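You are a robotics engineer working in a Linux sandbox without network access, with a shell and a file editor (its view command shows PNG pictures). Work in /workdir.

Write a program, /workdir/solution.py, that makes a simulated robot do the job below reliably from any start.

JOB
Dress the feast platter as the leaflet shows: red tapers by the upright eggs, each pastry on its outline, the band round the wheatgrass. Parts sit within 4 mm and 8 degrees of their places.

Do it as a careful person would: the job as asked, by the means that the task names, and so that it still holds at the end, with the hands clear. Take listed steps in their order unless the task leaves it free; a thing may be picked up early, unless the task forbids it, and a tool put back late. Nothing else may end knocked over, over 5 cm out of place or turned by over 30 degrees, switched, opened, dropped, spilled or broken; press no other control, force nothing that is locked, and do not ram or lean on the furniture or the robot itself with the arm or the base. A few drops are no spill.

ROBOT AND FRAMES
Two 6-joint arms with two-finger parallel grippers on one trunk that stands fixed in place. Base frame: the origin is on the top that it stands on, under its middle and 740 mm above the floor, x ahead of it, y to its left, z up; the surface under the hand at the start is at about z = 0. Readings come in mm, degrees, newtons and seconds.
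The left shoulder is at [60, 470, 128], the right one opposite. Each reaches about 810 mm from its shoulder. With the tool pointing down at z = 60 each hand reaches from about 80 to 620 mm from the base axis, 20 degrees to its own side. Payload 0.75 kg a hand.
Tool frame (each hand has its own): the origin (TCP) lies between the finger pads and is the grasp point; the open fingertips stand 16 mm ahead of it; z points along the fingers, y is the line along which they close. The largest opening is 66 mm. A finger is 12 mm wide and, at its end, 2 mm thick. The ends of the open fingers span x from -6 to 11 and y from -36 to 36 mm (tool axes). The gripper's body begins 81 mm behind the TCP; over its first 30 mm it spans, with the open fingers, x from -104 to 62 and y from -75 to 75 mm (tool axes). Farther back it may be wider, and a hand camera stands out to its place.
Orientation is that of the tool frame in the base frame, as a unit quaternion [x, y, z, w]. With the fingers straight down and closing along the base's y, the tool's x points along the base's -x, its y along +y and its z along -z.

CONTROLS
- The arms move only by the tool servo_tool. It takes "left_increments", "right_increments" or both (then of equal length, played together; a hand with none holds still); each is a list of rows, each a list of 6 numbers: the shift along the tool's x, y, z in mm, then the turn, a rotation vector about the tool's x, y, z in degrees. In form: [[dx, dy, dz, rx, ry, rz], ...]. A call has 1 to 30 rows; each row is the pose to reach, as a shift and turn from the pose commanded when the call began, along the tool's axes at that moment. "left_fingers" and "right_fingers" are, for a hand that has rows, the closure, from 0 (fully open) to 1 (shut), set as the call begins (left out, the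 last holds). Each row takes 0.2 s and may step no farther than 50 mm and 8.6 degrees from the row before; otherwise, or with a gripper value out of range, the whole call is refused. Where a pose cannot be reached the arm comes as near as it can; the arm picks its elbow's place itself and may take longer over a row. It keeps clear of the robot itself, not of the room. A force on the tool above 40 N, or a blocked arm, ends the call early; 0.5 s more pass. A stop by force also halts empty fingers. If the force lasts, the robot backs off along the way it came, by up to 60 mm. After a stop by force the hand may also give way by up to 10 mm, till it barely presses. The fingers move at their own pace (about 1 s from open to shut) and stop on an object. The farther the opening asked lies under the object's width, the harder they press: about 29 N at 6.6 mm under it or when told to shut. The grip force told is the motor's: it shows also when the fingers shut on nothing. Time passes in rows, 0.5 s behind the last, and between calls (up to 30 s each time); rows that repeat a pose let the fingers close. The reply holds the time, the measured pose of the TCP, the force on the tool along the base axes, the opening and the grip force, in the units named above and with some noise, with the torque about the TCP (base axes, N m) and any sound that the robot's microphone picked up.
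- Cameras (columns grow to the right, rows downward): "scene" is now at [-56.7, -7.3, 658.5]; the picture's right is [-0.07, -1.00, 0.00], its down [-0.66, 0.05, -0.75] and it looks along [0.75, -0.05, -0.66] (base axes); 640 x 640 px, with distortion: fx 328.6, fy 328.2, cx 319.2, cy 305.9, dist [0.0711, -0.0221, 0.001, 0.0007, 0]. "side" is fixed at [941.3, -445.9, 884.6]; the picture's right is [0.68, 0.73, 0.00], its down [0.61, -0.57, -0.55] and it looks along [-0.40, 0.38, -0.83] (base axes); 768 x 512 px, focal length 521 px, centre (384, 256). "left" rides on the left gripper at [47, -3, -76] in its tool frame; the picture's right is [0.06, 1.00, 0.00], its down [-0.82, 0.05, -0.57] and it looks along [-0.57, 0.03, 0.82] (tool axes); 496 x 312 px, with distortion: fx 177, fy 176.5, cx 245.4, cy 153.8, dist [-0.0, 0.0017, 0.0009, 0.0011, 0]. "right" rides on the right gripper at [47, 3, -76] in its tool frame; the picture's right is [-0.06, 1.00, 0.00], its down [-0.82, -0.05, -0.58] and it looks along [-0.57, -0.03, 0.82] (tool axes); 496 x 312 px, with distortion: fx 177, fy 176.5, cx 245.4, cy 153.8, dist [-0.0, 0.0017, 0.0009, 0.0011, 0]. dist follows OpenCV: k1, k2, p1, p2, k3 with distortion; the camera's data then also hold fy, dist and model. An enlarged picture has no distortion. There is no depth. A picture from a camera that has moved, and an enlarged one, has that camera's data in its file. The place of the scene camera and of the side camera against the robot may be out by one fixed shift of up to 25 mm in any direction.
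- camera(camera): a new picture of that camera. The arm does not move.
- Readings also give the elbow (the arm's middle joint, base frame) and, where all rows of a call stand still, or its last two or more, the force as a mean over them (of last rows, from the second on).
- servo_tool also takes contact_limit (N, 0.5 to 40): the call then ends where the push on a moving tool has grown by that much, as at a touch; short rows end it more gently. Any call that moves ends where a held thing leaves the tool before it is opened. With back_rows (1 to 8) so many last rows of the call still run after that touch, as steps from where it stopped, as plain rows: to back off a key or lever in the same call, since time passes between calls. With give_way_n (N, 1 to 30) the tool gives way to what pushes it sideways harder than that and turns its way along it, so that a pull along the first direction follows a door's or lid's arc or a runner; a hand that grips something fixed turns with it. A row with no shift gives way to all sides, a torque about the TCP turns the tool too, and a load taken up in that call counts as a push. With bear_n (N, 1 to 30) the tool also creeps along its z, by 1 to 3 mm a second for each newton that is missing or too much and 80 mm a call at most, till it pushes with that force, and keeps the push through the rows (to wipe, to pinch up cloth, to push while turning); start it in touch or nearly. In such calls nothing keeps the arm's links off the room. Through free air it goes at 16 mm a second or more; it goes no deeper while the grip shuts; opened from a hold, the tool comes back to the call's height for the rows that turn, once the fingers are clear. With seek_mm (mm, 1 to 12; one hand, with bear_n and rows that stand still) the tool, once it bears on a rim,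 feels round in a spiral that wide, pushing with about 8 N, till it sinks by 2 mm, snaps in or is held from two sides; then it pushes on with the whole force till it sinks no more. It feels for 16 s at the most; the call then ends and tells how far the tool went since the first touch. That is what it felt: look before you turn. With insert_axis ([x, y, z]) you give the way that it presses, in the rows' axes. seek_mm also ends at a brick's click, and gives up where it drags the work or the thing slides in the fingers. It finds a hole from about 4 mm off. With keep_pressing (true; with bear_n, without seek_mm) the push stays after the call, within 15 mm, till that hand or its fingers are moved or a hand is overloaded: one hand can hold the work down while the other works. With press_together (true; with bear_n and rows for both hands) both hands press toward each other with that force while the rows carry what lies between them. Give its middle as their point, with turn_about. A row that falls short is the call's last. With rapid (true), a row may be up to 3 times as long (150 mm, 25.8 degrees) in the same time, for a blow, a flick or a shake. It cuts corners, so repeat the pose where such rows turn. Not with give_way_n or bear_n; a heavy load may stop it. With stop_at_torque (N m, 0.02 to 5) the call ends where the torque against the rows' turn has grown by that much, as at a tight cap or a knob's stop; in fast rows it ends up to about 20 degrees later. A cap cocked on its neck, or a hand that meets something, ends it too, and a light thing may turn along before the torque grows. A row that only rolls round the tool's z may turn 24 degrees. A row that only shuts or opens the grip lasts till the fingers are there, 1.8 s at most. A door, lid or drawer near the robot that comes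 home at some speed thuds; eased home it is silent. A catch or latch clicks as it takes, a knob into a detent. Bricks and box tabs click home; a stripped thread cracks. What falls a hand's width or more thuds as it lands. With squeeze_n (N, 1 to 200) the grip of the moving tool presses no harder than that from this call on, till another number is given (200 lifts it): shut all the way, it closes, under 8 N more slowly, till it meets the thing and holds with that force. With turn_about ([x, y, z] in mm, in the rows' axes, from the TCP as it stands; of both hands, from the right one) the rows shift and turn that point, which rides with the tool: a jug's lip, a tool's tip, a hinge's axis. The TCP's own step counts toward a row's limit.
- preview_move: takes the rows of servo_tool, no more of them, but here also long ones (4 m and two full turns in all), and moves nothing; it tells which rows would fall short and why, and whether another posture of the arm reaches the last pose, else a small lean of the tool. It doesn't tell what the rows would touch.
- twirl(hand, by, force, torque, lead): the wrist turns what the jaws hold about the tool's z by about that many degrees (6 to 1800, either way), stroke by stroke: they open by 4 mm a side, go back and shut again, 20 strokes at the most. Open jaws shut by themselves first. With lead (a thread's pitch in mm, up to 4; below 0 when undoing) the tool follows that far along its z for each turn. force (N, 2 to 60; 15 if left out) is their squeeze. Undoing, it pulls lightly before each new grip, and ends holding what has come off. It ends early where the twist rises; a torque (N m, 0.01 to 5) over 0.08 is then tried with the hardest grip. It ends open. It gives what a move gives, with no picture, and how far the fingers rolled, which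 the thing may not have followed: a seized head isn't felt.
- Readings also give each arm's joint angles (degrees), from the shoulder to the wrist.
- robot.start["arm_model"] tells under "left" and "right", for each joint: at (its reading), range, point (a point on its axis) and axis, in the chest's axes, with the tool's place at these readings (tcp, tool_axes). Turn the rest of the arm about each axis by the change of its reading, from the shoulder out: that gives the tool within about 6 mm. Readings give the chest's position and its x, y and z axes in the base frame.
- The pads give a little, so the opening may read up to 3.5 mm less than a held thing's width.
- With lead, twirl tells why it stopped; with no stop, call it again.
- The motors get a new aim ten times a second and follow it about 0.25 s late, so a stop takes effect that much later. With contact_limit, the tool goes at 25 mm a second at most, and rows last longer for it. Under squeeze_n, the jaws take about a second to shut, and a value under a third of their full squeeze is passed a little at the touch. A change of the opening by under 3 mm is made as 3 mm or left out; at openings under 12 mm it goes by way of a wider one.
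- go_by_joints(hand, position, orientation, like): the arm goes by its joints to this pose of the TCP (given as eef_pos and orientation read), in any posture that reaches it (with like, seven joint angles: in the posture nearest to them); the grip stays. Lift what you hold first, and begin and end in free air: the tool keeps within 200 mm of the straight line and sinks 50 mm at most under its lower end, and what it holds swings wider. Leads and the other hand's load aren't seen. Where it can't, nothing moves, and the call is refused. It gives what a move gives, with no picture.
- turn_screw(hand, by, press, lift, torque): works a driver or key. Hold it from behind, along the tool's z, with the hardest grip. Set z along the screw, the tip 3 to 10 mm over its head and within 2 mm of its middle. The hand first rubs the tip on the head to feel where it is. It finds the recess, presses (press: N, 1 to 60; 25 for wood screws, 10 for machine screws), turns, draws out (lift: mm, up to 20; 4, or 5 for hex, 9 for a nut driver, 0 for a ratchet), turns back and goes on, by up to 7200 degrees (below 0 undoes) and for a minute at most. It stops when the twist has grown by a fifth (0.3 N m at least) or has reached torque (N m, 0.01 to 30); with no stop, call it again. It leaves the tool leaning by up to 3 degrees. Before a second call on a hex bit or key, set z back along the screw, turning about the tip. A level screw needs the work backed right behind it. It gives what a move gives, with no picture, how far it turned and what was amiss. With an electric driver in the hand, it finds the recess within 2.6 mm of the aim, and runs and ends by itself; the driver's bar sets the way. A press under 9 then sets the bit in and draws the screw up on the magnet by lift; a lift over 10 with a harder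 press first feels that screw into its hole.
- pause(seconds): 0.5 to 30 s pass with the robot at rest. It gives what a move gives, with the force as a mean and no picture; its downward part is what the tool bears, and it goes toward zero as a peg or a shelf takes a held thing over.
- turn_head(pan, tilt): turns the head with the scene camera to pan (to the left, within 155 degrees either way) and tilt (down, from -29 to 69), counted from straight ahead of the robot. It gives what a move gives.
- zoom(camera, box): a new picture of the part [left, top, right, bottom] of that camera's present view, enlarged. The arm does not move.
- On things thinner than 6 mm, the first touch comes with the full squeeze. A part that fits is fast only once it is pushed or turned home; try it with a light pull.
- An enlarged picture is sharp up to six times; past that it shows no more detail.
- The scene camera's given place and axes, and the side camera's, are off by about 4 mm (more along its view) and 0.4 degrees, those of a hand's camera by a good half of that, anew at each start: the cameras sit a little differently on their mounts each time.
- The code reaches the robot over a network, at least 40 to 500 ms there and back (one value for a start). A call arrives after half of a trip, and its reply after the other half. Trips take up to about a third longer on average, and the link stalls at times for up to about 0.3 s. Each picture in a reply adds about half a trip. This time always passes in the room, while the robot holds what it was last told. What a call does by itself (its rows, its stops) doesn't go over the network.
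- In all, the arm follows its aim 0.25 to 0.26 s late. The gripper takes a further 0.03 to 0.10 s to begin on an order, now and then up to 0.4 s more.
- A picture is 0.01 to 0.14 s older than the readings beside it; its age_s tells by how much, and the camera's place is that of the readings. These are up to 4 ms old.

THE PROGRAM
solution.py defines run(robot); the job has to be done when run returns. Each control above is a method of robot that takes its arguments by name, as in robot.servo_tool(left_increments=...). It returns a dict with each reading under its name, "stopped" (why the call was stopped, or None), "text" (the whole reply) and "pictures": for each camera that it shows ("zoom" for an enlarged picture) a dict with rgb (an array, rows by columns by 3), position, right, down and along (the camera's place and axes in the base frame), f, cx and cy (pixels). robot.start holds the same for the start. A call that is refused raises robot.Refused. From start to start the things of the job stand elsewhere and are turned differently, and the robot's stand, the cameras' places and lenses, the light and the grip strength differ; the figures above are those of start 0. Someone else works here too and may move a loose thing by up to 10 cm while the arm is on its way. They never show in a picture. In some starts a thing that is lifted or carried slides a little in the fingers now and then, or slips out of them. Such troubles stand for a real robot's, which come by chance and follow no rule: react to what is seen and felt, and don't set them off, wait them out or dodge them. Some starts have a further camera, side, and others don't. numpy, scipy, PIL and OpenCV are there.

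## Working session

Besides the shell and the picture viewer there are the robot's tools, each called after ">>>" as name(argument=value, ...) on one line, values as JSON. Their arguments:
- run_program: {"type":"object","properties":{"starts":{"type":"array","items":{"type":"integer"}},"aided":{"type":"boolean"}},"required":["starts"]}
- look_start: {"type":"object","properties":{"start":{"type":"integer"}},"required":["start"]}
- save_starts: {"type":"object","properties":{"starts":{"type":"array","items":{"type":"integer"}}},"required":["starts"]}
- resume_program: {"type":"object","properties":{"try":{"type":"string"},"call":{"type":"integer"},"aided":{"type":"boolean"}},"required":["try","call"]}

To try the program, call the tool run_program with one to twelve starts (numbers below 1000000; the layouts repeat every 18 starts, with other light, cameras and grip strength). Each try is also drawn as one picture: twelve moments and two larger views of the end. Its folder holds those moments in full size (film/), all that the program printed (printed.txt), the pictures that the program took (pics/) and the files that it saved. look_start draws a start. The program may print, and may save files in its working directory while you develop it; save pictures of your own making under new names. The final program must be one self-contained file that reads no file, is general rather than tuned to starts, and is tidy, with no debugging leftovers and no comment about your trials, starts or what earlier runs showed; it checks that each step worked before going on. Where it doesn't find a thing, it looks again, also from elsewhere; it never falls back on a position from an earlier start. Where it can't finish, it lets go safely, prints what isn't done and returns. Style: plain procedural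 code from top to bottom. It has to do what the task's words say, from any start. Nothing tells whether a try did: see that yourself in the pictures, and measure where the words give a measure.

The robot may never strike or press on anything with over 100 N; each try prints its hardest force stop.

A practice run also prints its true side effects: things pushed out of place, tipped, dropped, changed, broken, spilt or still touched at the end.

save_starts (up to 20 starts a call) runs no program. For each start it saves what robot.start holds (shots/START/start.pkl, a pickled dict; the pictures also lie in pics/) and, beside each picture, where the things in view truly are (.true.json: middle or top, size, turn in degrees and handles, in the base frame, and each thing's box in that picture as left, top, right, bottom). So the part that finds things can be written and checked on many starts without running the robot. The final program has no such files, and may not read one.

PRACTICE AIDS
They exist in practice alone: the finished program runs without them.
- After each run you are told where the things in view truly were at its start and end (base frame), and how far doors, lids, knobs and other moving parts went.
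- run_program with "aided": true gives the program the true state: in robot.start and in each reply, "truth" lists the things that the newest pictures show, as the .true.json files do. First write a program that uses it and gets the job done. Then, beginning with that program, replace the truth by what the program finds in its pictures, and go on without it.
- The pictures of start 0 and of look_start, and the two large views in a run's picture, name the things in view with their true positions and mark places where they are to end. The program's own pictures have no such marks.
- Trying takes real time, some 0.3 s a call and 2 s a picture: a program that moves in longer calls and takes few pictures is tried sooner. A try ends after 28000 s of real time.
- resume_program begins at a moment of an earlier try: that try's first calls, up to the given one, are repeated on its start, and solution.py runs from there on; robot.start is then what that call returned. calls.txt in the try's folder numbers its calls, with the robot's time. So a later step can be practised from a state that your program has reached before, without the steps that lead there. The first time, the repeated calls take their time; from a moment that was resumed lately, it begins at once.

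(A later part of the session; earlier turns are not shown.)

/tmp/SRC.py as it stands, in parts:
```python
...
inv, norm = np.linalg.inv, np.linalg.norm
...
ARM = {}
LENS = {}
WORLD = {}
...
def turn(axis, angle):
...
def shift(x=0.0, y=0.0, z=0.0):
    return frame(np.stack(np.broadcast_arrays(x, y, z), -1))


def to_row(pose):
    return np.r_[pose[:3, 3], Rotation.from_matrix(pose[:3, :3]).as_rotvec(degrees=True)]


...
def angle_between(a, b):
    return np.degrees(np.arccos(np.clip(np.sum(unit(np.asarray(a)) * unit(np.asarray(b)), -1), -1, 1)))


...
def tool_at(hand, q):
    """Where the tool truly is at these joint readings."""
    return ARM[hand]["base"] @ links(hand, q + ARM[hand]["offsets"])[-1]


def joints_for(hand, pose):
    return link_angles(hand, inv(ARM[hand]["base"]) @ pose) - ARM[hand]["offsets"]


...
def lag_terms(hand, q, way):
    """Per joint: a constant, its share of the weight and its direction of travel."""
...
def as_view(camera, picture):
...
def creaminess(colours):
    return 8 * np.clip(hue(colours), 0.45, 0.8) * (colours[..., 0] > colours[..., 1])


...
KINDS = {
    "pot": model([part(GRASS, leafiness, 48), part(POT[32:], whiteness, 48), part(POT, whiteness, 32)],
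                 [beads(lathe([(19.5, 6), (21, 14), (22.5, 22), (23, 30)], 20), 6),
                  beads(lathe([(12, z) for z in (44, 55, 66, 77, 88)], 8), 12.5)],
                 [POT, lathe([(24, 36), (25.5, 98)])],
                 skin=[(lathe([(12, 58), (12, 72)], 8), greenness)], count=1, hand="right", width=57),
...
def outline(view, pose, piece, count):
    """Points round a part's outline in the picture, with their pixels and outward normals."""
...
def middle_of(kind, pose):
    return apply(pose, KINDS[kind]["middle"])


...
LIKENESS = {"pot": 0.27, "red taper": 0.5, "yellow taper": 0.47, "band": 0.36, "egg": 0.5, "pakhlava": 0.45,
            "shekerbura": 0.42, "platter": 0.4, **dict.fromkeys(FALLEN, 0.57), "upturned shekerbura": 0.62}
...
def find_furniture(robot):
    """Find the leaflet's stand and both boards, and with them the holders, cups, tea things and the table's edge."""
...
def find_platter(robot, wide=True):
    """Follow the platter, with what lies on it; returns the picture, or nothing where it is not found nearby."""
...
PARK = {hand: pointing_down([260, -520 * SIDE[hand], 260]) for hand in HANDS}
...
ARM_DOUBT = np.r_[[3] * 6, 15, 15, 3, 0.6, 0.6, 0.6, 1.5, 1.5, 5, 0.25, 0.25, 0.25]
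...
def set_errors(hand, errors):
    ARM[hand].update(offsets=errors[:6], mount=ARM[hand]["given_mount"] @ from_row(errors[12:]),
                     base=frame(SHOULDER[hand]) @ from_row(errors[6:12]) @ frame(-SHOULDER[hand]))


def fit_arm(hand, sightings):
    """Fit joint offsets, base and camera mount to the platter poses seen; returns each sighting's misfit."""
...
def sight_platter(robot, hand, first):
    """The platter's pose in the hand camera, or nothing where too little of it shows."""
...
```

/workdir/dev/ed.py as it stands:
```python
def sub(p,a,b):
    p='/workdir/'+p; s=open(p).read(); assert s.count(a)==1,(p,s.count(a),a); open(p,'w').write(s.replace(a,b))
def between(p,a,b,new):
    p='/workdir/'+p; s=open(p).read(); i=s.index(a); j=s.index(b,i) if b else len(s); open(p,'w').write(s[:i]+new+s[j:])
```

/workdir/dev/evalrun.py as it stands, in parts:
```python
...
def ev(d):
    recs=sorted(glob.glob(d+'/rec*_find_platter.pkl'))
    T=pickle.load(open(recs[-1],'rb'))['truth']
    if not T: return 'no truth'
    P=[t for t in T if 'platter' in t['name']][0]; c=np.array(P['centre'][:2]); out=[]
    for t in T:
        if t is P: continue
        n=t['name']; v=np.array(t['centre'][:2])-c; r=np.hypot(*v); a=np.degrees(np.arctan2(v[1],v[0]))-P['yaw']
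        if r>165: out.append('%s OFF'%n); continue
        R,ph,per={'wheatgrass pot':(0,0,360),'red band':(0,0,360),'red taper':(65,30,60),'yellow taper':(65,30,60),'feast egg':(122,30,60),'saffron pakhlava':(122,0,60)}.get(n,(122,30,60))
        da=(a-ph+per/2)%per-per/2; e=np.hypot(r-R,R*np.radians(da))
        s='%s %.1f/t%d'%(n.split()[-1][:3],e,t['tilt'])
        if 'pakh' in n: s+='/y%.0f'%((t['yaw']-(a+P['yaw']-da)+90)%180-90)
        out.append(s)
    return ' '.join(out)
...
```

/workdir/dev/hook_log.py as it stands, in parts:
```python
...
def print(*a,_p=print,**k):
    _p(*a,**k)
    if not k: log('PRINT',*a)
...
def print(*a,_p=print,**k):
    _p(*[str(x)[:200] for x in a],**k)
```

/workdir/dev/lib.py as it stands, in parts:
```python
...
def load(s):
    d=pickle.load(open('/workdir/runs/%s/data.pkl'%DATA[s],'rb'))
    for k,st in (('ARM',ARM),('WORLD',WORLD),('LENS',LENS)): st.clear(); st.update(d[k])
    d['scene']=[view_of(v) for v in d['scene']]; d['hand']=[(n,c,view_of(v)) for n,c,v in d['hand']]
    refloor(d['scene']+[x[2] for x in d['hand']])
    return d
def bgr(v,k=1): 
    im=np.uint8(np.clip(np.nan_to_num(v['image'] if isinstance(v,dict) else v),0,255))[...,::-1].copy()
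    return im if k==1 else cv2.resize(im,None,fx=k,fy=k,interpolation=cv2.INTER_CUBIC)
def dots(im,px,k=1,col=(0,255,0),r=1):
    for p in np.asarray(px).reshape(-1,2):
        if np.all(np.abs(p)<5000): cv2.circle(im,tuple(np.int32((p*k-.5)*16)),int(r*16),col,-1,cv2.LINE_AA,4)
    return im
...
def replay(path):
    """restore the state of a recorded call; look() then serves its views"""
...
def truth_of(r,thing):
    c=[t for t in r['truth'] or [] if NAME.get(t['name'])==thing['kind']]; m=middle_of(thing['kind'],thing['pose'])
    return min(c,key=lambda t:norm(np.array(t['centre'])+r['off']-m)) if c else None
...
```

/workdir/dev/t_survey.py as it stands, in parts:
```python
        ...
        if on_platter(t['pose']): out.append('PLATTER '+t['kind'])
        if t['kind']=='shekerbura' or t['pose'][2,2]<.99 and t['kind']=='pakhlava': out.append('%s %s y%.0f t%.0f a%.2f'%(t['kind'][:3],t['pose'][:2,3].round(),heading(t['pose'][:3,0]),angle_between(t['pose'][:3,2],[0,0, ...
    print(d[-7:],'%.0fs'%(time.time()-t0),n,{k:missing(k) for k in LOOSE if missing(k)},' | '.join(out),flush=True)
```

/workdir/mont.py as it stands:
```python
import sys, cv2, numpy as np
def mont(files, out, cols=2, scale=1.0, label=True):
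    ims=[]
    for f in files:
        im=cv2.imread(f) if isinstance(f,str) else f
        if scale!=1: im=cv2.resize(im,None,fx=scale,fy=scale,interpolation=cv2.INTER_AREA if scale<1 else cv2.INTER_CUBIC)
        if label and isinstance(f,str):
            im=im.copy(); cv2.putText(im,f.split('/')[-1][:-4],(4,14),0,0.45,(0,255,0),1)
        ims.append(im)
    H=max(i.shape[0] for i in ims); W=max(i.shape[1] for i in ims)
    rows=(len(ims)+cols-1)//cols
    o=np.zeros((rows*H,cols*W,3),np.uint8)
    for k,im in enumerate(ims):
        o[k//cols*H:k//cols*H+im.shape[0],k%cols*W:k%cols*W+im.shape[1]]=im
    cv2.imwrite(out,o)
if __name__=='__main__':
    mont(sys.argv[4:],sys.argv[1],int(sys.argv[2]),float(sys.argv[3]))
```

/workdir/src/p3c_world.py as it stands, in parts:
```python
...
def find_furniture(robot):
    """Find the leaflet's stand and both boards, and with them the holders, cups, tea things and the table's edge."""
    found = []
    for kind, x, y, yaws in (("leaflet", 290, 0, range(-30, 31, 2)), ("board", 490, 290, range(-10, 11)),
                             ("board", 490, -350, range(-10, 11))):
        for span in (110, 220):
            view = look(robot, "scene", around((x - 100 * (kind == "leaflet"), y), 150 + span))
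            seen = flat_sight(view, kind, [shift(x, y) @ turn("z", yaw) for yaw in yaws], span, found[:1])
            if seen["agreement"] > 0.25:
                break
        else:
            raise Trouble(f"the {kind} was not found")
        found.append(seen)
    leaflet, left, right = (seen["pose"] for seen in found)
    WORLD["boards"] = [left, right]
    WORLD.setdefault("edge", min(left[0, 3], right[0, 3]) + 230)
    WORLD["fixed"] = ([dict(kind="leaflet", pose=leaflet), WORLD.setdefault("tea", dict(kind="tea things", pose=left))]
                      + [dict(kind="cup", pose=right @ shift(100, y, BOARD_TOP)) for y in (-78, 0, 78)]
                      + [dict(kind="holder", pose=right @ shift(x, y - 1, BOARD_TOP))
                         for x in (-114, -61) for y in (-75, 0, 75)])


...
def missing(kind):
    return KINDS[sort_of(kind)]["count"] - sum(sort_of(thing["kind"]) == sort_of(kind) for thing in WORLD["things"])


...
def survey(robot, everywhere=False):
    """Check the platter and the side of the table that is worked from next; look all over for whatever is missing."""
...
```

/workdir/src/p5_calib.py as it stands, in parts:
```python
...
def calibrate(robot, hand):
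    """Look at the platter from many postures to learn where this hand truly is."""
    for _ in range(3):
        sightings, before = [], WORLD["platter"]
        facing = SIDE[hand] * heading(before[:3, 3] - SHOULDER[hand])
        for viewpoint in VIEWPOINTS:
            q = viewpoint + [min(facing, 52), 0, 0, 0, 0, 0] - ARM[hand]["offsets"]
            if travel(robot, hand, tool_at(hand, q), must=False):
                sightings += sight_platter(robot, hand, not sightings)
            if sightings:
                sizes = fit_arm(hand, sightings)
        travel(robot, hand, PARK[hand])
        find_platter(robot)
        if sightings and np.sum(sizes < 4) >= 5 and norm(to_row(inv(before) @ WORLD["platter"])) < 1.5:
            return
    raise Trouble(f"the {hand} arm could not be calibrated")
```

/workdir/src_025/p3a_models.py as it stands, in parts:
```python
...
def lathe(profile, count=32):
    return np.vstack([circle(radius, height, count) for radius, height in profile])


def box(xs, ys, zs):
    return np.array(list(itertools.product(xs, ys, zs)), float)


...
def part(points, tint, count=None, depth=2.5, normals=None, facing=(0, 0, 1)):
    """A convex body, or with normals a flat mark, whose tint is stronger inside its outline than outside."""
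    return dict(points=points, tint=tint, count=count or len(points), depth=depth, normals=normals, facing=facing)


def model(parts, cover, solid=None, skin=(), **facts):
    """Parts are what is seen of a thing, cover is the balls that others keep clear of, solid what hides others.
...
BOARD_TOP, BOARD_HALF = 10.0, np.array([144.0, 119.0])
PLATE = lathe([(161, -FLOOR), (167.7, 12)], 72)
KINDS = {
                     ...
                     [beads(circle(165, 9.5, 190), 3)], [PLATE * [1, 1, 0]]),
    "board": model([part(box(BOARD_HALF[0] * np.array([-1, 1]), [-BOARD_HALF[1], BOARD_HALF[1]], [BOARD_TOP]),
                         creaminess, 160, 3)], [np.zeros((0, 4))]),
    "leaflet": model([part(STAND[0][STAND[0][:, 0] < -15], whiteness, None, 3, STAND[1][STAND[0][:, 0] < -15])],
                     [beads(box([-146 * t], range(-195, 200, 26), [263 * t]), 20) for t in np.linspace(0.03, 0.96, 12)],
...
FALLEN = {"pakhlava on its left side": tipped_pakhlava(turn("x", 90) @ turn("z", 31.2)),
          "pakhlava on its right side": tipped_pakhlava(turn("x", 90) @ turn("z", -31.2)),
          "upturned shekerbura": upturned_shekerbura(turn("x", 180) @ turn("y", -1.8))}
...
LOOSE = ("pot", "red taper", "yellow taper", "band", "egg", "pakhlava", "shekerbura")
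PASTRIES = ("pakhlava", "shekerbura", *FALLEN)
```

```bash
cd /workdir; sed -n 1,26p src/p1_base.py; sed -n 86,300p src/p1_base.py
```

```text
"""Dress the feast platter: wheatgrass, band, tapers, eggs, pakhlava, shekerbura.

Neither arm reaches the far side of the platter, so both hands turn it by its rim
between placements and turn it back at the end. Units are mm and degrees.
"""
import itertools

import cv2
import numpy as np
from numpy.lib.stride_tricks import sliding_window_view
from scipy.spatial import ConvexHull
from scipy.spatial.transform import Rotation

inv, norm = np.linalg.inv, np.linalg.norm
HANDS = ("left", "right")
ARM = {}
LENS = {}
WORLD = {}


class Trouble(Exception):
    """A step did not work."""


# ---------------------------------------------------------------- geometry


def pointing_down(position, yaw=0.0, lean=0.0, azimuth=0.0):
    """Tool pose whose fingers point down, tipped by lean towards the azimuth."""
    return (frame(position) @ turn("z", azimuth) @ turn("y", -np.asarray(lean))
            @ turn("z", np.subtract(yaw, azimuth)) @ turn("y", 180))


# ---------------------------------------------------------------- the arms' kinematics

SIDE = {"left": -1.0, "right": 1.0}
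SHOULDER = {"left": np.array([60.0, 470, 128]), "right": np.array([60.0, -470, 128])}
UPPER_ARM, FOREARM, HAND_LENGTH = np.hypot(60, 300), 300.0, 199.7
ELBOW_SET = np.degrees(np.arctan2(60, 300))
JOINT_LOW = np.array([-120, -60, 26, -125, 12, -168])
JOINT_HIGH = np.array([120, 67, 150, 125, 122, 168])


def links(hand, q):
    """Frames of the six joints and of the tool, as the robot reckons them."""
    side, q = SIDE[hand], np.asarray(q)
    steps = (frame(SHOULDER[hand]) @ turn("z", side * q[..., 0]), turn("y", q[..., 1]),
             shift(60, 0, 300) @ turn("y", q[..., 2]), turn("z", side * q[..., 3]),
             shift(z=FOREARM) @ turn("y", q[..., 4]), turn("z", side * q[..., 5]), shift(z=HAND_LENGTH))
    return list(itertools.accumulate(steps, np.matmul))


def link_angles(hand, pose):
    """The inverse of links; out of reach the elbow comes out straight."""
    side = SIDE[hand]
    wrist = pose[..., :3, 3] - HAND_LENGTH * pose[..., :3, 2] - SHOULDER[hand]
    azimuth, span = heading(wrist), np.minimum(norm(wrist, axis=-1), UPPER_ARM + FOREARM - 1e-6)
    bend = np.degrees(np.arccos((span ** 2 - UPPER_ARM ** 2 - FOREARM ** 2) / (2 * UPPER_ARM * FOREARM)))
    inner = np.degrees(np.arccos((span ** 2 + UPPER_ARM ** 2 - FOREARM ** 2) / (2 * UPPER_ARM * span)))
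    upper = angle_between(wrist, [0, 0, 1]) - inner
    rest = turn("y", -upper - bend) @ turn("z", -azimuth) @ pose
    return np.stack([side * azimuth, upper - ELBOW_SET, bend + ELBOW_SET, side * heading(rest[..., :, 2]),
                     np.degrees(np.arccos(np.clip(rest[..., 2, 2], -1, 1))),
                     side * np.degrees(np.arctan2(rest[..., 2, 1], -rest[..., 2, 0]))], -1)


def tool_at(hand, q):
    """Where the tool truly is at these joint readings."""
    return ARM[hand]["base"] @ links(hand, q + ARM[hand]["offsets"])[-1]


def joints_for(hand, pose):
    return link_angles(hand, inv(ARM[hand]["base"]) @ pose) - ARM[hand]["offsets"]


def joint_margin(hand, q):
    """How many degrees the posture is inside the range that is worked in."""
    straight = q[..., 2] + ARM[hand]["offsets"][2] - JOINT_LOW[2] + 3
    return np.minimum(np.minimum(q - JOINT_LOW, JOINT_HIGH - q).min(-1), straight)


def allowed(q):
    """The nearest posture that keeps off the joints' stops."""
    return np.clip(q, JOINT_LOW - [20, 20, 12, 20, 7, 4], JOINT_HIGH + [20, 2, 20, 20, 2.5, 4])


def tool(hand):
    return tool_at(hand, ARM[hand]["q"])


# ---------------------------------------------------------------- moving soft joints

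FRICTION = np.array([0.15, 0.78, 0.43, 0.2, 0.17, 0.14])
SAG = np.array([0, 1.15, 0.3, 0.55, 0.22, 0])


def reading_pose(reply, hand):
    return frame(reply[hand + "_eef_pos"], Rotation.from_quat(reply[hand + "_orientation"]).as_matrix())


def note(reply):
    for hand in HANDS:
        ARM[hand].update(q=link_angles(hand, reading_pose(reply, hand)), gap=reply[hand + "_finger_gap"],
                         angles=np.delete(reply[hand + "_joint angles"], 2))
    return reply


def lag_terms(hand, q, way):
    """Per joint: a constant, its share of the weight and its direction of travel."""
    parts = links(hand, q)
    weights = {1: ((20, 0, 206), 0.8), 2: ((0, 0, 170), 0.8), 5: ((-15, 0, 55), 0.85)}
    load = np.zeros(6)
    for joint, axis in ((1, parts[1][:3, 1]), (2, parts[2][:3, 1]), (3, SIDE[hand] * parts[3][:3, 2]),
                        (4, parts[4][:3, 1])):
        for link, (centre, mass) in weights.items():
            if link >= joint:
                lever = apply(parts[link], centre) - parts[joint][:3, 3]
                load[joint] += np.cross(lever, [0, 0, -mass]) @ axis
    return np.c_[np.ones(6), load / [1, 850, 400, 50, 50, 1], way]


def learn_lag(hand, aim, way):
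    """Update the model of how far each joint comes to rest from its command."""
    arm = ARM[hand]
    terms = lag_terms(hand, arm["q"], way)
    for j in np.nonzero(way)[0]:
        surprise = aim[j] - arm["q"][j] - terms[j] @ arm["lag"][j]
        spread = arm["lag_spread"][j] + np.diag([0.015, 0.005, 0.005]) ** 2
        gain = spread @ terms[j] / (terms[j] @ spread @ terms[j] + (0.1 + 0.3 * FRICTION[j]) ** 2)
        arm["lag"][j] += gain * np.clip(surprise, -1, 1)
        arm["lag_spread"][j] = spread - np.outer(gain, terms[j] @ spread)


def anchor(robot, hand):
    """Tell the arm a pose outright, so that later increments count from a known command."""
    arm = ARM[hand]
    arm["sent"] = links(hand, arm["q"] + np.sum(lag_terms(hand, arm["q"], np.zeros(6)) * arm["lag"], 1))[-1]
    note(robot.go_by_joints(hand=hand, position=arm["sent"][:3, 3].tolist(),
                            orientation=Rotation.from_matrix(arm["sent"][:3, :3]).as_quat().tolist(),
                            like=np.insert(arm["angles"], 2, 0).tolist()))


def commands(hand, path):
    """Poses to command so that the joints follow the path in spite of sag and friction."""
    arm = ARM[hand]
    rest, way, poses = arm["q"].copy(), np.zeros(6), []
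    for q in path:
        moving = np.abs(q - rest) > 0.04
        way, rest = np.where(moving, np.sign(q - rest), way), np.where(moving, q, rest)
        aim = q + np.sum(lag_terms(hand, q, way) * arm["lag"], 1)
        poses.append(links(hand, allowed(aim))[-1])
    travelled = np.abs(path[-1] - [arm["q"], *path][max(0, len(path) - 4)]) > 0.5
    return poses, aim, way * travelled


def send(robot, poses, **options):
    """Command a list of poses for each hand, together; returns why it stopped, if it did."""
    rows = {hand: [ARM[hand]["sent"]] for hand in poses}
    for k in range(max(map(len, poses.values())) + 1):
        steps = {hand: to_row(inv(rows[hand][-1]) @ poses[hand][min(k, len(poses[hand]) - 1)]) for hand in poses}
        pieces = 1 + int(max(max(norm(step[:3]) / 48, norm(step[3:]) / 8.4) for step in steps.values()))
        for hand in poses:
            rows[hand] += [rows[hand][-1] @ from_row(steps[hand] * (n + 1) / pieces) for n in range(pieces)]
    for first in range(1, len(rows[hand]), 30):
        batch = {hand: rows[hand][first:first + 30] for hand in poses}
        reply = note(robot.servo_tool(**options, **{
            hand + "_increments": [to_row(inv(ARM[hand]["sent"]) @ pose).tolist() for pose in batch[hand]]
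            for hand in poses}))
        for hand in poses:
            ARM[hand]["sent"] = reading_pose(reply, hand) if reply["stopped"] else batch[hand][-1]
        if reply["stopped"]:
            return reply["stopped"]
        for hand in poses:
            if np.abs(link_angles(hand, ARM[hand]["sent"]) - ARM[hand]["q"])[:3].max() > 7:
                anchor(robot, hand)
                return "the arm fell short"
    return None


def drive(robot, paths, free=True, **options):
    """Follow a list of joint postures with each hand; returns why it stopped, if it did."""
    plans = {hand: commands(hand, path) for hand, path in paths.items()}
    stopped = send(robot, {hand: plans[hand][0] for hand in paths}, **options)
    if free and not stopped:
        for hand in paths:
            learn_lag(hand, *plans[hand][1:])
    return stopped


def line(hand, start, end, pace, spin=5.0):
    """Joint postures along a straight move, at most pace mm and spin degrees a row."""
    step = to_row(inv(start) @ end)
    count = 1 + int(max(norm(step[:3]) / pace, norm(step[3:]) / spin))
    return [allowed(joints_for(hand, start @ from_row(step * (k + 1) / count))) for k in range(count)]


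def settle(robot, hand, pose, point=(0, 0, 0), sideways=0.8, upright=1.3, tries=5):
    """Trim the tool till a point on it is where the pose puts it; returns the error that is left.

    Small errors are taken up by elbow and wrist, which stick less than the shoulder.
    """
    arm = ARM[hand]
    for count in range(tries + 1):
        def misfit(change):
            now = tool_at(hand, arm["q"] + change)
            return np.r_[apply(now, point) - apply(pose, point), to_row(inv(pose) @ now)[3:] * [0.3, 0.3, 1]]
        error, slope = jacobian(misfit, 6)
        blocked = count > 2 and norm(error[:3]) > 9
        there = norm(error[:2]) < sideways and abs(error[2]) < upright and norm(error[3:]) < 1
        if count == tries or blocked or there:
            return error[:3]
        used = np.arange(6) >= (0 if norm(error[:3]) > 5 or norm(error[3:5]) > 0.6 else 2)
        change = np.zeros(6)
        change[used] = -np.linalg.lstsq(slope[:, used], error, rcond=None)[0]
        way = np.sign(change) * (np.abs(change) > 0.05)
        middle = np.sum(lag_terms(hand, arm["q"], np.zeros(6)) * arm["lag"], 1)
        pull = link_angles(hand, arm["sent"]) - arm["q"] - middle
        friction = np.maximum(arm["lag"][:, 2], FRICTION)
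        pull = np.where(way == 0, 0.5 * pull, way * np.clip(way * pull, 0.5 * friction, 1.6 * friction))
        stopped = send(robot, {hand: [links(hand, allowed(arm["q"] + middle + pull + 0.8 * change))[-1]]})
        if stopped:
            raise Trouble(f"the {hand} hand was stopped: {stopped}")


def closure(gap):
    return float(np.clip(1 - gap / 66, 0, 1))


def fingers(robot, gaps, squeeze=None, rows=5):
    """Set the opening of one or both hands while the arms stand still."""
    options = {} if squeeze is None else {"squeeze_n": squeeze}
    for hand, gap in gaps.items():
        options.update({hand + "_increments": [[0.0] * 6] * rows, hand + "_fingers": closure(gap)})
    return note(robot.servo_tool(**options))["stopped"]
```

```bash
cd /workdir; cat > dev/t_calib2.py <<'E'
exec(open('dev/lib.py').read())
from scipy.optimize import least_squares
np.set_printoptions(precision=2)
def pic(f):
    j=json.load(open(f[:-3]+'json')); j['rgb']=cv2.imread(f)[...,::-1]; return j
for run in sys.argv[1:]:
    st=pickle.load(open(sorted(glob.glob(run+'/state*.pkl'))[0],'rb'))
    for k,s in (('ARM',ARM),('WORLD',WORLD),('LENS',LENS)): s.clear(); s.update(st[k])
    ps=[p for p in map(pic,sorted(glob.glob(run+'/pics/*_zoom.png'),key=lambda f:int(f.split('/')[-1].split('_')[0]))[:60]) if p['rgb'].shape[0]==312]
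    for hand,mine in (('left',ps[:9]),('right',ps[9:18])):
        if '377' in run and hand=='right' and '025' in run: continue
        S=[]
        for p in mine:
            look=lambda *a:as_view(hand,p)
            S+=sight_platter(None,hand,not S)
            if S: sizes=fit_arm(hand,S)
        Q=np.array([s[0] for s in S]); W=np.sign(np.diff(np.vstack([joints_for(hand,PARK[hand]),Q]),axis=0)); G=np.array([lag_terms(hand,q,np.zeros(6))[:,1] for q in Q])
        res={}
        for name,X,sd in (('none',0*W,1),('grav',G,1.5),('scale',(Q-Q.mean(0))/100,2),('back',W,.5),('loose',0*W,-1)):
            D=ARM_DOUBT*(3 if sd<0 else 1)
            def f(x):
                set_errors(hand,x[:18])
                return np.concatenate([root@to_row(inv(seen)@inv(tool_at(hand,q+X[i]*x[18:])@ARM[hand]['mount'])@WORLD['platter']) for i,(q,seen,root) in enumerate(S)]+[x[:18]/D,x[18:]/sd])
            r=least_squares(f,np.zeros(24)); res[name]=r
        print(run[-3:],hand[0],' '.join('%s %.0f+%.0f'%(n,np.sum(r.fun[:-24]**2),np.sum(r.fun[-24:]**2)) for n,r in res.items()),res['none'].x[:18].round(1))
E
python3 dev/t_calib2.py runs/025_*
```

```text
360 l none 41+3 grav 35+3 scale 33+3 back 29+3 loose 41+0 [-0.4  0.3 -0.2  0.8 -1.   1.9 -3.7  1.1 -0.8 -0.1 -0.1  0.   1.5  1.   3.  -0.1 -0.  -0.1]
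360 r none 22+4 grav 21+4 scale 16+4 back 19+4 loose 22+0 [ 0.3 -0.3 -0.1 -0.7  0.4  2.6  4.4  1.8 -0.2 -0.2  0.3  0.  -1.4 -1.1  0.4 -0.2 -0.2 -0.1]
361 l none 23+3 grav 17+3 scale 13+4 back 9+4 loose 23+0 [-0.8 -0.1  0.1  2.4 -0.3 -2.7 -3.8  4.6 -0.6 -0.2  0.1  0.   1.2 -0.7 -1.   0.1 -0.1 -0.1]
361 r none 89+4 grav 65+4 scale 47+4 back 50+4 loose 89+0 [ 0.4  0.2  0.2 -1.2  2.4  0.1  7.4  3.8  0.2 -0.  -0.2  0.  -1.5 -1.5  0.4 -0.2  0.1  0.1]
363 l none 28+9 grav 26+9 scale 24+9 back 25+9 loose 28+1 [-1.4  0.1 -0.   5.   1.5 -2.4  1.5 12.7  0.3 -0.3  0.1  0.1  2.2  1.1 -5.3  0.1  0.2  0.1]
363 r none 18+4 grav 15+4 scale 15+4 back 17+4 loose 18+0 [ 0.5  0.4  0.1 -2.   0.7  1.8 -3.1 10.  -1.  -0.  -0.5  0.   0.5  0.   0.6 -0.3  0.1  0.1]
367 l none 18+5 grav 18+5 scale 15+5 back 15+5 loose 18+1 [-1.3  0.6  0.2  3.4  0.2 -0.2 -3.5 11.7  0.1 -0.1 -0.7  0.1  0.9 -0.7 -3.6  0.   0.  -0. ]
367 r none 34+3 grav 26+3 scale 19+3 back 22+3 loose 34+0 [ 0.   0.  -0.4  0.8 -0.9  1.1 -4.8  8.  -0.4  0.1  0.3  0.  -1.   0.8 -3.2  0.1  0.1  0.1]
369 l none 22+6 grav 17+6 scale 15+6 back 16+6 loose 22+1 [ -1.7  -0.2   0.    4.1  -0.6  -1.2 -14.1   0.2  -1.5  -0.4   0.2   0.1   0.6   1.7   3.4   0.1  -0.   -0. ]
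369 r none 43+6 grav 32+6 scale 22+6 back 28+6 loose 43+1 [ 0.9  0.6 -0.  -1.6  1.9 -1.5 -0.1 -0.7  0.7 -0.1 -0.4  0.  -2.9  0.9 -1.6  0.   0.   0.1]
370 l none 33+4 grav 32+4 scale 23+4 back 21+3 loose 33+0 [-0.1  0.5  0.4  1.5 -1.5  1.2 -4.4 14.9  0.6 -0.2 -0.5  0.  -0.4  0.2  2.7  0.   0.1  0.1]
370 r none 30+4 grav 23+5 scale 22+4 back 21+4 loose 30+0 [ -0.7   0.2   0.1   1.2  -1.7  -1.  -11.8  12.5  -0.8   0.2  -0.3  -0.    0.9  -0.1   0.8   0.3  -0.   -0.1]
371 l none 29+7 grav 25+7 scale 19+7 back 13+7 loose 29+1 [-0.6  0.4  0.2  2.3 -1.3 -1.   6.4 -0.7 -0.1 -0.1 -0.5  0.   2.6 -0.8 -0.8 -0.1  0.3  0.1]
371 r none 22+3 grav 19+3 scale 13+4 back 17+3 loose 22+0 [ 0.4  0.4 -0.5 -1.4 -0.3 -1.3  5.  -1.6 -0.7 -0.1 -0.1  0.   1.9  1.   3.1  0.   0.1 -0. ]
373 l none 20+8 grav 16+8 scale 15+8 back 15+8 loose 20+1 [ 0.1  0.8  0.2 -1.5  0.5  2.   7.2 -4.4 -0.9  0.1 -1.  -0.   2.6 -1.2  0.7 -0.  -0.  -0.1]
373 r none 30+5 grav 23+6 scale 19+5 back 24+5 loose 30+1 [ 1.3  0.5  0.3 -3.5  0.8 -0.6 13.1  1.  -0.1 -0.2 -0.7  0.1 -1.4 -1.   2.6  0.  -0.   0. ]
374 l none 95+8 grav 72+8 scale 61+8 back 50+8 loose 95+1 [-1.1  0.3 -0.2  2.8  2.5  0.4 12.4 22.  -0.6 -0.3 -0.1  0.  -1.6  1.8  1.8  0.   0.1  0.1]
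374 r none 122+9 grav 77+9 scale 75+8 back 65+8 loose 122+1 [-0.6  0.8 -0.2  2.9 -3.7  1.8 -3.9 15.9  0.6  0.1 -0.5 -0.  -2.  -1.3 -4.  -0.   0.1  0.1]
375 l none 26+5 grav 22+5 scale 20+5 back 20+5 loose 26+1 [-0.  -0.1 -0.   0.3 -0.3  0.5 -4.   7.3 -0.7 -0.1  0.1  0.   2.8 -0.4 -0.1 -0.2  0.  -0.1]
375 r none 17+4 grav 13+4 scale 12+4 back 12+4 loose 17+0 [ 0.9 -0.2 -0.2 -3.  -0.3 -1.5 -6.   9.5 -0.2 -0.3  0.3  0.  -0.1 -1.  -2.7  0.1  0.1  0.1]
376 l none 55+11 grav 41+11 scale 27+11 back 44+11 loose 55+1 [ 0.9  0.4  0.4 -3.8  0.5  1.  -8.1  5.4  0.3  0.3 -0.6 -0.  -3.2  1.8  4.   0.  -0.2 -0.1]
376 r none 49+5 grav 35+6 scale 28+5 back 32+5 loose 49+1 [ 0.5  0.3  0.3 -1.5  1.5 -2.3 -3.4 12.5  0.4 -0.1 -0.3  0.   0.6 -2.2 -3.2  0.1 -0.  -0.1]
377 l none 130+4 grav 91+4 scale 75+4 back 56+4 loose 130+0 [  0.    0.4   0.2  -1.3   2.9   0.    8.  -11.   -0.1   0.1  -0.3  -0.    0.8   1.1  -3.2  -0.1   0.   -0. ]
```

```bash
cd /workdir; cat > dev/t_calib3.py <<'E'
exec(open('dev/lib.py').read())
from scipy.optimize import least_squares
np.set_printoptions(precision=2)
def pic(f):
    j=json.load(open(f[:-3]+'json')); j['rgb']=cv2.imread(f)[...,::-1]; return j
if not os.path.exists('/tmp/cal.pkl'):
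  ALL=[]
  for run in sorted(glob.glob('runs/025_*')+glob.glob('runs/024_*')):
    st=pickle.load(open(sorted(glob.glob(run+'/state*.pkl'))[0],'rb'))
    for k,s in (('ARM',ARM),('WORLD',WORLD),('LENS',LENS)): s.clear(); s.update(st[k])
    ps=[p for p in map(pic,sorted(glob.glob(run+'/pics/*_zoom.png'),key=lambda f:int(f.split('/')[-1].split('_')[0]))[:60]) if p['rgb'].shape[0]==312]
    for hand,mine in (('left',ps[:9]),('right',ps[9:18])):
        if ('377' in run or '024' in run) and hand=='right': continue
        S=[]
        for p in mine:
            look=lambda *a:as_view(hand,p)
            S+=sight_platter(None,hand,not S)
            if S: sizes=fit_arm(hand,S)
        if len(S)==9: ALL.append((run,hand,S,dict(ARM[hand]),WORLD['platter']))
  pickle.dump(ALL,open('/tmp/cal.pkl','wb'))
ALL=pickle.load(open('/tmp/cal.pkl','rb'))
tab={}
for run,hand,S,arm,P in ALL:
    ARM[hand]=arm; WORLD['platter']=P
    Q=np.array([s[0] for s in S]); W=np.sign(np.diff(np.vstack([joints_for(hand,PARK[hand]),Q]),axis=0)); G=np.array([lag_terms(hand,q,np.zeros(6))[:,1] for q in Q])
    def f(x,dq=0*Q):
        set_errors(hand,x[:18])
        return np.concatenate([root@to_row(inv(seen)@inv(tool_at(hand,q+dq[i])@ARM[hand]['mount'])@P) for i,(q,seen,root) in enumerate(S)]+[x[:18]/ARM_DOUBT])
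    r=least_squares(f,np.zeros(18)); J=r.jac; Pj=np.eye(len(J))-J@np.linalg.pinv(J)
    for j in range(6):
        feats={'grav':G[:,j],'sgrav':np.sign(G[:,j]),'back':W[:,j],**{'q%d'%(k+1):Q[:,k]/100 for k in range(6)},**{'sin%d'%(k+1):np.sin(np.radians(Q[:,k])) for k in (3,5)},**{'cos%d'%(k+1):np.cos(np.radians(Q[:,k])) for k in (3,5)}}
        for n,X in feats.items():
            dq=0*Q; dq[:,j]=X*1e-3; c=Pj@(f(r.x,dq)-r.fun)/1e-3; b=-c@r.fun/(c@c+.25)
            tab.setdefault((j+1,n),[]).append((-(b*(c@r.fun)),b,*r.x[:6]))
for k,v in sorted(tab.items(),key=lambda kv:-np.sum(np.array(kv[1])[:,0]))[:8]:
    v=np.array(v); print(k,'gain %.0f'%v[:,0].sum(),'corr with offsets',np.array([np.corrcoef(v[:,1],v[:,2+j])[0,1] for j in range(6)]),'slope on own %.3f'%np.polyfit(v[:,1+k[0]],v[:,1],1)[0],'mean %.2f sd %.2f'%(v[:,1].mean(),v[:,1].std()))
print(len(ALL))
E
python3 dev/t_calib3.py
```

```text
(3, 'q3') gain 207 corr with offsets [-0.25 -0.33  0.02  0.21 -0.05 -0.06] slope on own 0.004 mean -0.12 sd 0.05
(3, 'q2') gain 204 corr with offsets [ 0.17  0.3   0.01 -0.15 -0.    0.11] slope on own 0.002 mean 0.19 sd 0.08
(1, 'sin6') gain 174 corr with offsets [ 0.04 -0.28  0.03 -0.04 -0.24  0.06] slope on own 0.001 mean -0.02 sd 0.02
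(4, 'q1') gain 160 corr with offsets [ 0.24 -0.36 -0.03 -0.27 -0.11 -0.18] slope on own -0.033 mean -0.40 sd 0.27
(4, 'back') gain 151 corr with offsets [-0.19 -0.05  0.23  0.22 -0.55  0.03] slope on own 0.002 mean -0.02 sd 0.02
(4, 'sin4') gain 150 corr with offsets [-0.26 -0.16  0.15  0.29 -0.42  0.05] slope on own 0.005 mean -0.04 sd 0.04
(4, 'grav') gain 150 corr with offsets [ 0.32  0.08 -0.23 -0.35  0.52 -0.14] slope on own -0.011 mean 0.07 sd 0.07
(4, 'q4') gain 150 corr with offsets [-0.24 -0.16  0.14  0.27 -0.43  0.05] slope on own 0.008 mean -0.06 sd 0.06
30
```

```bash
cd /workdir; python3 - <<'E'
import sys; sys.path.insert(0,'dev')
from ed import *
sub('src/p5_calib.py','np.sum(sizes < 4) >= 5','np.sum(sizes < 10) >= 5')
E
cat > dev/t_margin.py <<'E'
exec(open('dev/lib.py').read())
np.set_printoptions(precision=2)
def pic(f):
    j=json.load(open(f[:-3]+'json')); j['rgb']=cv2.imread(f)[...,::-1]; return j
for run in sys.argv[1:]:
    st=pickle.load(open(sorted(glob.glob(run+'/state*.pkl'))[0],'rb'))
    for k,s in (('ARM',ARM),('WORLD',WORLD),('LENS',LENS)): s.clear(); s.update(st[k])
    low={}
    for t in WORLD['things']: low[t['kind'][:3]]=min(low.get(t['kind'][:3],9),round(t['agreement']/LIKENESS[t['kind']],2))
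    ps=[pic(f) for f in sorted(glob.glob(run+'/pics/*_zoom.png'),key=lambda f:int(f.split('/')[-1].split('_')[0]))[3:9]]
    it=iter(ps); look=lambda *a:as_view('scene',next(it)); got=[]
    fs=flat_sight
    def flat_sight(*a,fs=fs,**k):
        s=fs(*a,**k); got.append(s['agreement']); return s
    find_furniture(None); furn=np.array(got); got.clear()
    for f in sorted(glob.glob(run+'/rec*_find_platter.pkl'))[::12]+sorted(glob.glob(run+'/rec*_find_platter.pkl'))[-3:]:
        r=replay(f); find_platter(None)
    flat_sight=fs
    print(run[-4:],furn,'platter min %.2f'%min(got),{k:float(v) for k,v in low.items()})
E
python3 dev/t_margin.py runs/025_*; cat dev/t_survey.py | head -40
```

```text
t360 [1.   0.97 0.7 ] platter min 0.80 {'pot': 1.55, 'red': 1.15, 'yel': 1.64, 'ban': 1.88, 'egg': 1.73, 'pak': 1.86, 'she': 1.84}
t361 [0.97 0.6  0.58] platter min 0.72 {'pot': 1.43, 'red': 1.57, 'yel': 1.63, 'ban': 1.93, 'egg': 1.67, 'pak': 1.76, 'she': 1.93}
t363 [0.96 0.7  0.54] platter min 0.78 {'pot': 1.77, 'red': 1.4, 'yel': 1.21, 'ban': 1.91, 'egg': 1.47, 'pak': 1.61, 'she': 1.95}
t367 [0.99 0.84 0.58] platter min 0.67 {'pot': 1.53, 'red': 1.59, 'yel': 1.65, 'ban': 1.34, 'egg': 1.6, 'pak': 1.76, 'she': 1.51}
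t369 [0.87 0.69 0.53] platter min 0.64 {'pot': 1.18, 'red': 1.55, 'yel': 1.6, 'ban': 1.33, 'egg': 1.51, 'pak': 1.02, 'she': 1.64}
t370 [0.99 0.76 0.5 ] platter min 0.78 {'pot': 1.73, 'red': 1.6, 'yel': 1.68, 'ban': 1.89, 'egg': 1.7, 'pak': 1.77, 'she': 1.27}
t371 [0.85 0.54 0.33] platter min 0.70 {'pot': 1.61, 'red': 1.61, 'yel': 1.66, 'ban': 1.37, 'egg': 1.92, 'pak': 1.52, 'she': 1.69}
t373 [1.   0.87 0.64] platter min 0.64 {'pot': 1.0, 'red': 1.19, 'yel': 1.54, 'ban': 1.5, 'egg': 1.31, 'pak': 1.73, 'she': 1.74}
t374 [0.96 0.97 0.47] platter min 0.73 {'pot': 1.84, 'red': 1.64, 'yel': 1.21, 'ban': 1.42, 'egg': 1.92, 'pak': 1.58, 'she': 1.77}
t375 [0.85 0.54 0.41] platter min 0.68 {'pot': 1.52, 'red': 1.65, 'yel': 1.65, 'ban': 1.29, 'egg': 1.6, 'pak': 1.66, 'she': 1.84}
t376 [0.99 0.75 0.65] platter min 0.65 {'pot': 1.62, 'red': 1.54, 'yel': 1.58, 'ban': 1.81, 'egg': 1.53, 'pak': 1.72, 'she': 1.91}
t377 [0.87 0.8  0.56] platter min 0.86 {'pot': 1.51, 'red': 1.5, 'yel': 1.59, 'ban': 1.54, 'egg': 1.46, 'pak': 1.61, 'she': 1.85}
# first survey of each run from scratch, against truth
exec(open('/workdir/dev/lib.py').read())
for d in sys.argv[1:]:
    r=replay(sorted(glob.glob(d+'/rec*_survey.pkl'))[0]); t0=time.time(); n=[0]
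    keep=look
    def look(*a,**k): n[0]+=1; return keep(*a,**k)
    survey(None,True); out=[]
    for t in WORLD['things']:
        if on_platter(t['pose']): out.append('PLATTER '+t['kind'])
        if t['kind']=='shekerbura' or t['pose'][2,2]<.99 and t['kind']=='pakhlava': out.append('%s %s y%.0f t%.0f a%.2f'%(t['kind'][:3],t['pose'][:2,3].round(),heading(t['pose'][:3,0]),angle_between(t['pose'][:3,2],[0,0,1]),t['agreement']))
    print(d[-7:],'%.0fs'%(time.time()-t0),n,{k:missing(k) for k in LOOSE if missing(k)},' | '.join(out),flush=True)
```

```bash
cd /workdir; cat > /tmp/b.py <<'E'
exec(open('dev/lib.py').read())
def pic(f):
    j=json.load(open(f[:-3]+'json')); j['rgb']=cv2.imread(f)[...,::-1]; return j
ims=[]
for run in ('runs/025_start371','runs/025_start375','runs/025_start373'):
    st=pickle.load(open(sorted(glob.glob(run+'/state*.pkl'))[0],'rb'))
    for k,s in (('ARM',ARM),('WORLD',WORLD),('LENS',LENS)): s.clear(); s.update(st[k])
    v=as_view('scene',pic(sorted(glob.glob(run+'/pics/*_zoom.png'),key=lambda f:int(f.split('/')[-1].split('_')[0]))[5]))
    s=flat_sight(v,'board',[WORLD['boards'][1]],10)
    im=bgr(v); e=s['edges']; dots(im,e['pixels'][e['strength']>.3],1,(0,255,0),1.5); dots(im,outline(v,s['pose'],KINDS['board']['parts'][0],60)[1],1,(255,0,0),1)
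    c=np.uint8(np.clip((creaminess(v['image'])-3.6)/2.8*255,0,255)); ims+=[im[130:520],cv2.cvtColor(c,8)[130:520]]
mont(ims,'/tmp/m.png',2)
E
python3 /tmp/b.py
```

```text
(no output)
```

View /tmp/m.png

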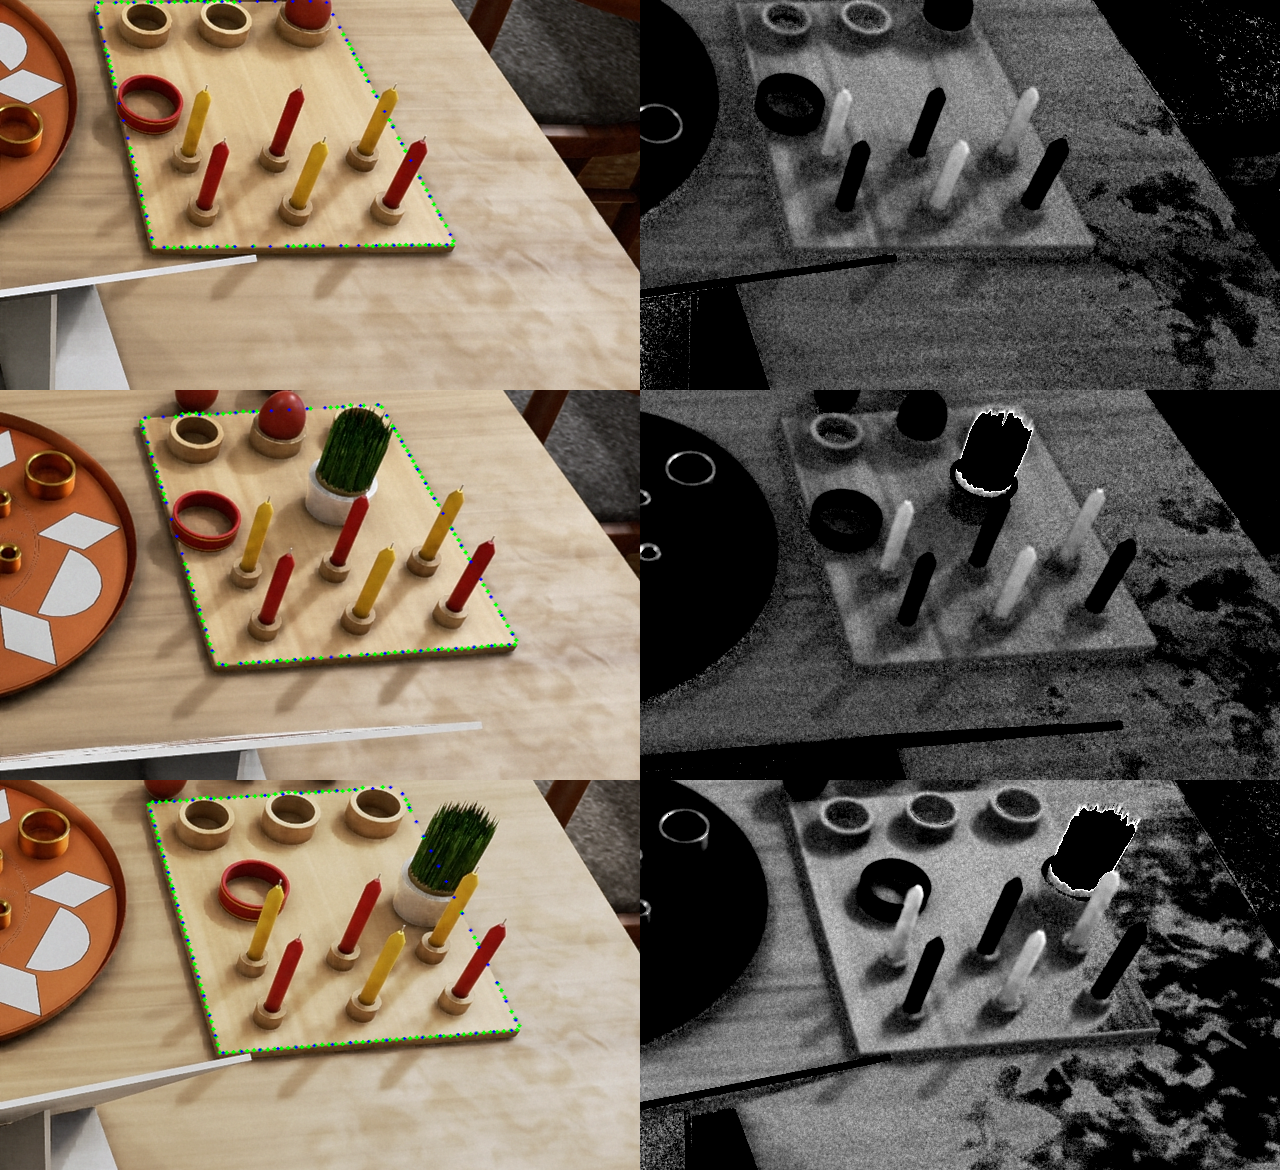

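```bash
cd /workdir; cat > /tmp/b.py <<'E'
exec(open('dev/lib.py').read())
def pic(f):
    j=json.load(open(f[:-3]+'json')); j['rgb']=cv2.imread(f)[...,::-1]; return j
P0=KINDS['board']['parts']; P1=P0+[dict(P0[0],tint=lightness,count=80)]
rng=np.random.default_rng(0)
for run in sorted(glob.glob('runs/025*')):
    st=pickle.load(open(sorted(glob.glob(run+'/state*.pkl'))[0],'rb'))
    for k,s in (('ARM',ARM),('WORLD',WORLD),('LENS',LENS)): s.clear(); s.update(st[k])
    out=[]
    for b,y in ((0,290),(1,-350)):
      p=pic(sorted(glob.glob(run+'/pics/*_zoom.png'),key=lambda f:int(f.split('/')[-1].split('_')[0]))[4+b])
      for g,n in ((1,0),(.75,4),(1.2,3)):
        v=as_view('scene',dict(p,rgb=np.clip(p['rgb']*g+rng.normal(0,1,p['rgb'].shape)*n,0,255)))
        r=[flat_sight(v,'board',[shift(490,y)@turn('z',a) for a in range(-10,11)],110,WORLD['fixed'][:1],P) for P in (P0,P1)]
        out.append('%.2f/%.0f>%.2f/%.0f'%tuple(x for s in r for x in (s['agreement'],norm(to_row(inv(WORLD['boards'][b])@s['pose'])))))
    print(run[-3:],' '.join(out))
E
python3 /tmp/b.py
```

```text
360 0.97/0>0.95/0 0.69/1>0.77/0 0.92/0>0.91/0 0.70/0>0.69/0 0.56/0>0.61/0 0.67/0>0.65/0
361 0.60/0>0.59/0 0.55/0>0.59/1 0.67/0>0.64/0 0.58/0>0.52/1 0.49/0>0.47/1 0.59/0>0.57/1
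363 0.70/0>0.73/0 0.58/1>0.62/0 0.62/0>0.68/0 0.54/0>0.55/0 0.43/0>0.50/1 0.53/1>0.52/1
367 0.84/0>0.82/0 0.64/0>0.68/0 0.71/0>0.72/0 0.58/0>0.60/0 0.50/0>0.56/0 0.68/0>0.64/0
369 0.69/0>0.71/0 0.54/0>0.61/1 0.67/0>0.70/1 0.53/0>0.52/1 0.53/1>0.53/1 0.55/0>0.54/1
370 0.76/0>0.76/0 0.60/0>0.68/1 0.75/0>0.75/1 0.50/0>0.49/0 0.42/2>0.46/1 0.54/0>0.50/0
371 0.54/0>0.58/0 0.47/0>0.54/1 0.56/1>0.57/1 0.33/0>0.42/1 0.42/0>0.49/1 0.38/1>0.46/1
373 0.87/0>0.88/0 0.64/0>0.72/0 0.77/1>0.81/0 0.64/0>0.62/0 0.58/0>0.59/0 0.65/0>0.61/0
374 0.97/0>0.91/0 0.64/0>0.69/0 0.90/0>0.84/0 0.47/0>0.51/0 0.45/0>0.50/1 0.52/1>0.52/0
375 0.54/0>0.62/0 0.51/1>0.59/1 0.53/1>0.59/0 0.41/0>0.45/1 0.48/0>0.52/1 0.44/0>0.50/1
376 0.75/0>0.75/0 0.63/0>0.67/1 0.64/0>0.63/0 0.65/0>0.60/0 0.52/1>0.51/1 0.48/1>0.53/1
377 0.80/0>0.78/0 0.57/1>0.64/1 0.76/0>0.73/0 0.56/0>0.57/0 0.51/0>0.54/1 0.66/1>0.60/1
```

```bash
cd /workdir; python3 - <<'E'
import sys; sys.path.insert(0,'dev')
from ed import *
sub('src/p3a_models.py','''    "board": model([part(box(BOARD_HALF[0] * np.array([-1, 1]), [-BOARD_HALF[1], BOARD_HALF[1]], [BOARD_TOP]),
                         creaminess, 160, 3)], [np.zeros((0, 4))]),
''','''    "board": model([part(BOARD, creaminess, 160, 3), part(BOARD, lightness, 80, 3)], [np.zeros((0, 4))]),
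''')
sub('src/p3a_models.py','''PLATE = lathe(''','''BOARD = box(*np.outer(BOARD_HALF, [-1, 1]), [BOARD_TOP])
PLATE = lathe(''')
sub('src/p3c_world.py','if seen["agreement"] > 0.25:','if seen["agreement"] > 0.22:')
E
cat > dev/t_first.py <<'E'
# first surveys of each run from scratch, against the start's truth
exec(open('/workdir/dev/lib.py').read())
for d in sys.argv[1:]:
  for f in sorted(glob.glob(d+'/rec*_survey.pkl'))[:1]:
    r=replay(f); t0=time.time()
    survey(None,True); out=[]
    for t in WORLD['things']:
        tr=truth_of(r,t); m=middle_of(t['kind'],t['pose'])
        if t['kind'] not in PASTRIES and (tr is None or norm((m-tr['centre']-r['off'])[:2])>5) or t['kind'] in FALLEN or t['agreement']<1.2*LIKENESS[t['kind']]: out.append('%s %s err %s a%.2f v%.2f t%.0f'%(t['kind'],m.round(),tr and (m-tr['centre']-r['off']).round(),t['agreement'],t['visible'],angle_between(t['pose'][:3,2],[0,0,1])))
    print(d[-7:],'%.0fs'%(time.time()-t0),{k:missing(k) for k in LOOSE if missing(k)},' | '.join(out),flush=True)
E
python3 dev/t_first.py runs/025_*
```

```text
tart360 10s {} 
tart361 9s {} 
tart363 10s {} 
tart367 5s {} 
tart369 13s {} pot [ 501. -385.   59.] err [ 3. -1.  0.] a0.32 v1.00 t0 | egg [ 609. -446.   30.] err [ 18. -10.  -9.] a0.76 v0.50 t100 | pakhlava [644. 181.  16.] err [ 0.  1. -5.] a0.46 v1.00 t22
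tart370 17s {} 
tart371 5s {} 
tart373 10s {} pot [ 498. -446.   59.] err [1. 1. 0.] a0.27 v1.00 t0
tart374 10s {} 
tart375 8s {} 
tart376 9s {} 
tart377 10s {} egg [ 706. -443.   20.] err [ 9. -2. -7.] a0.90 v1.00 t103
```

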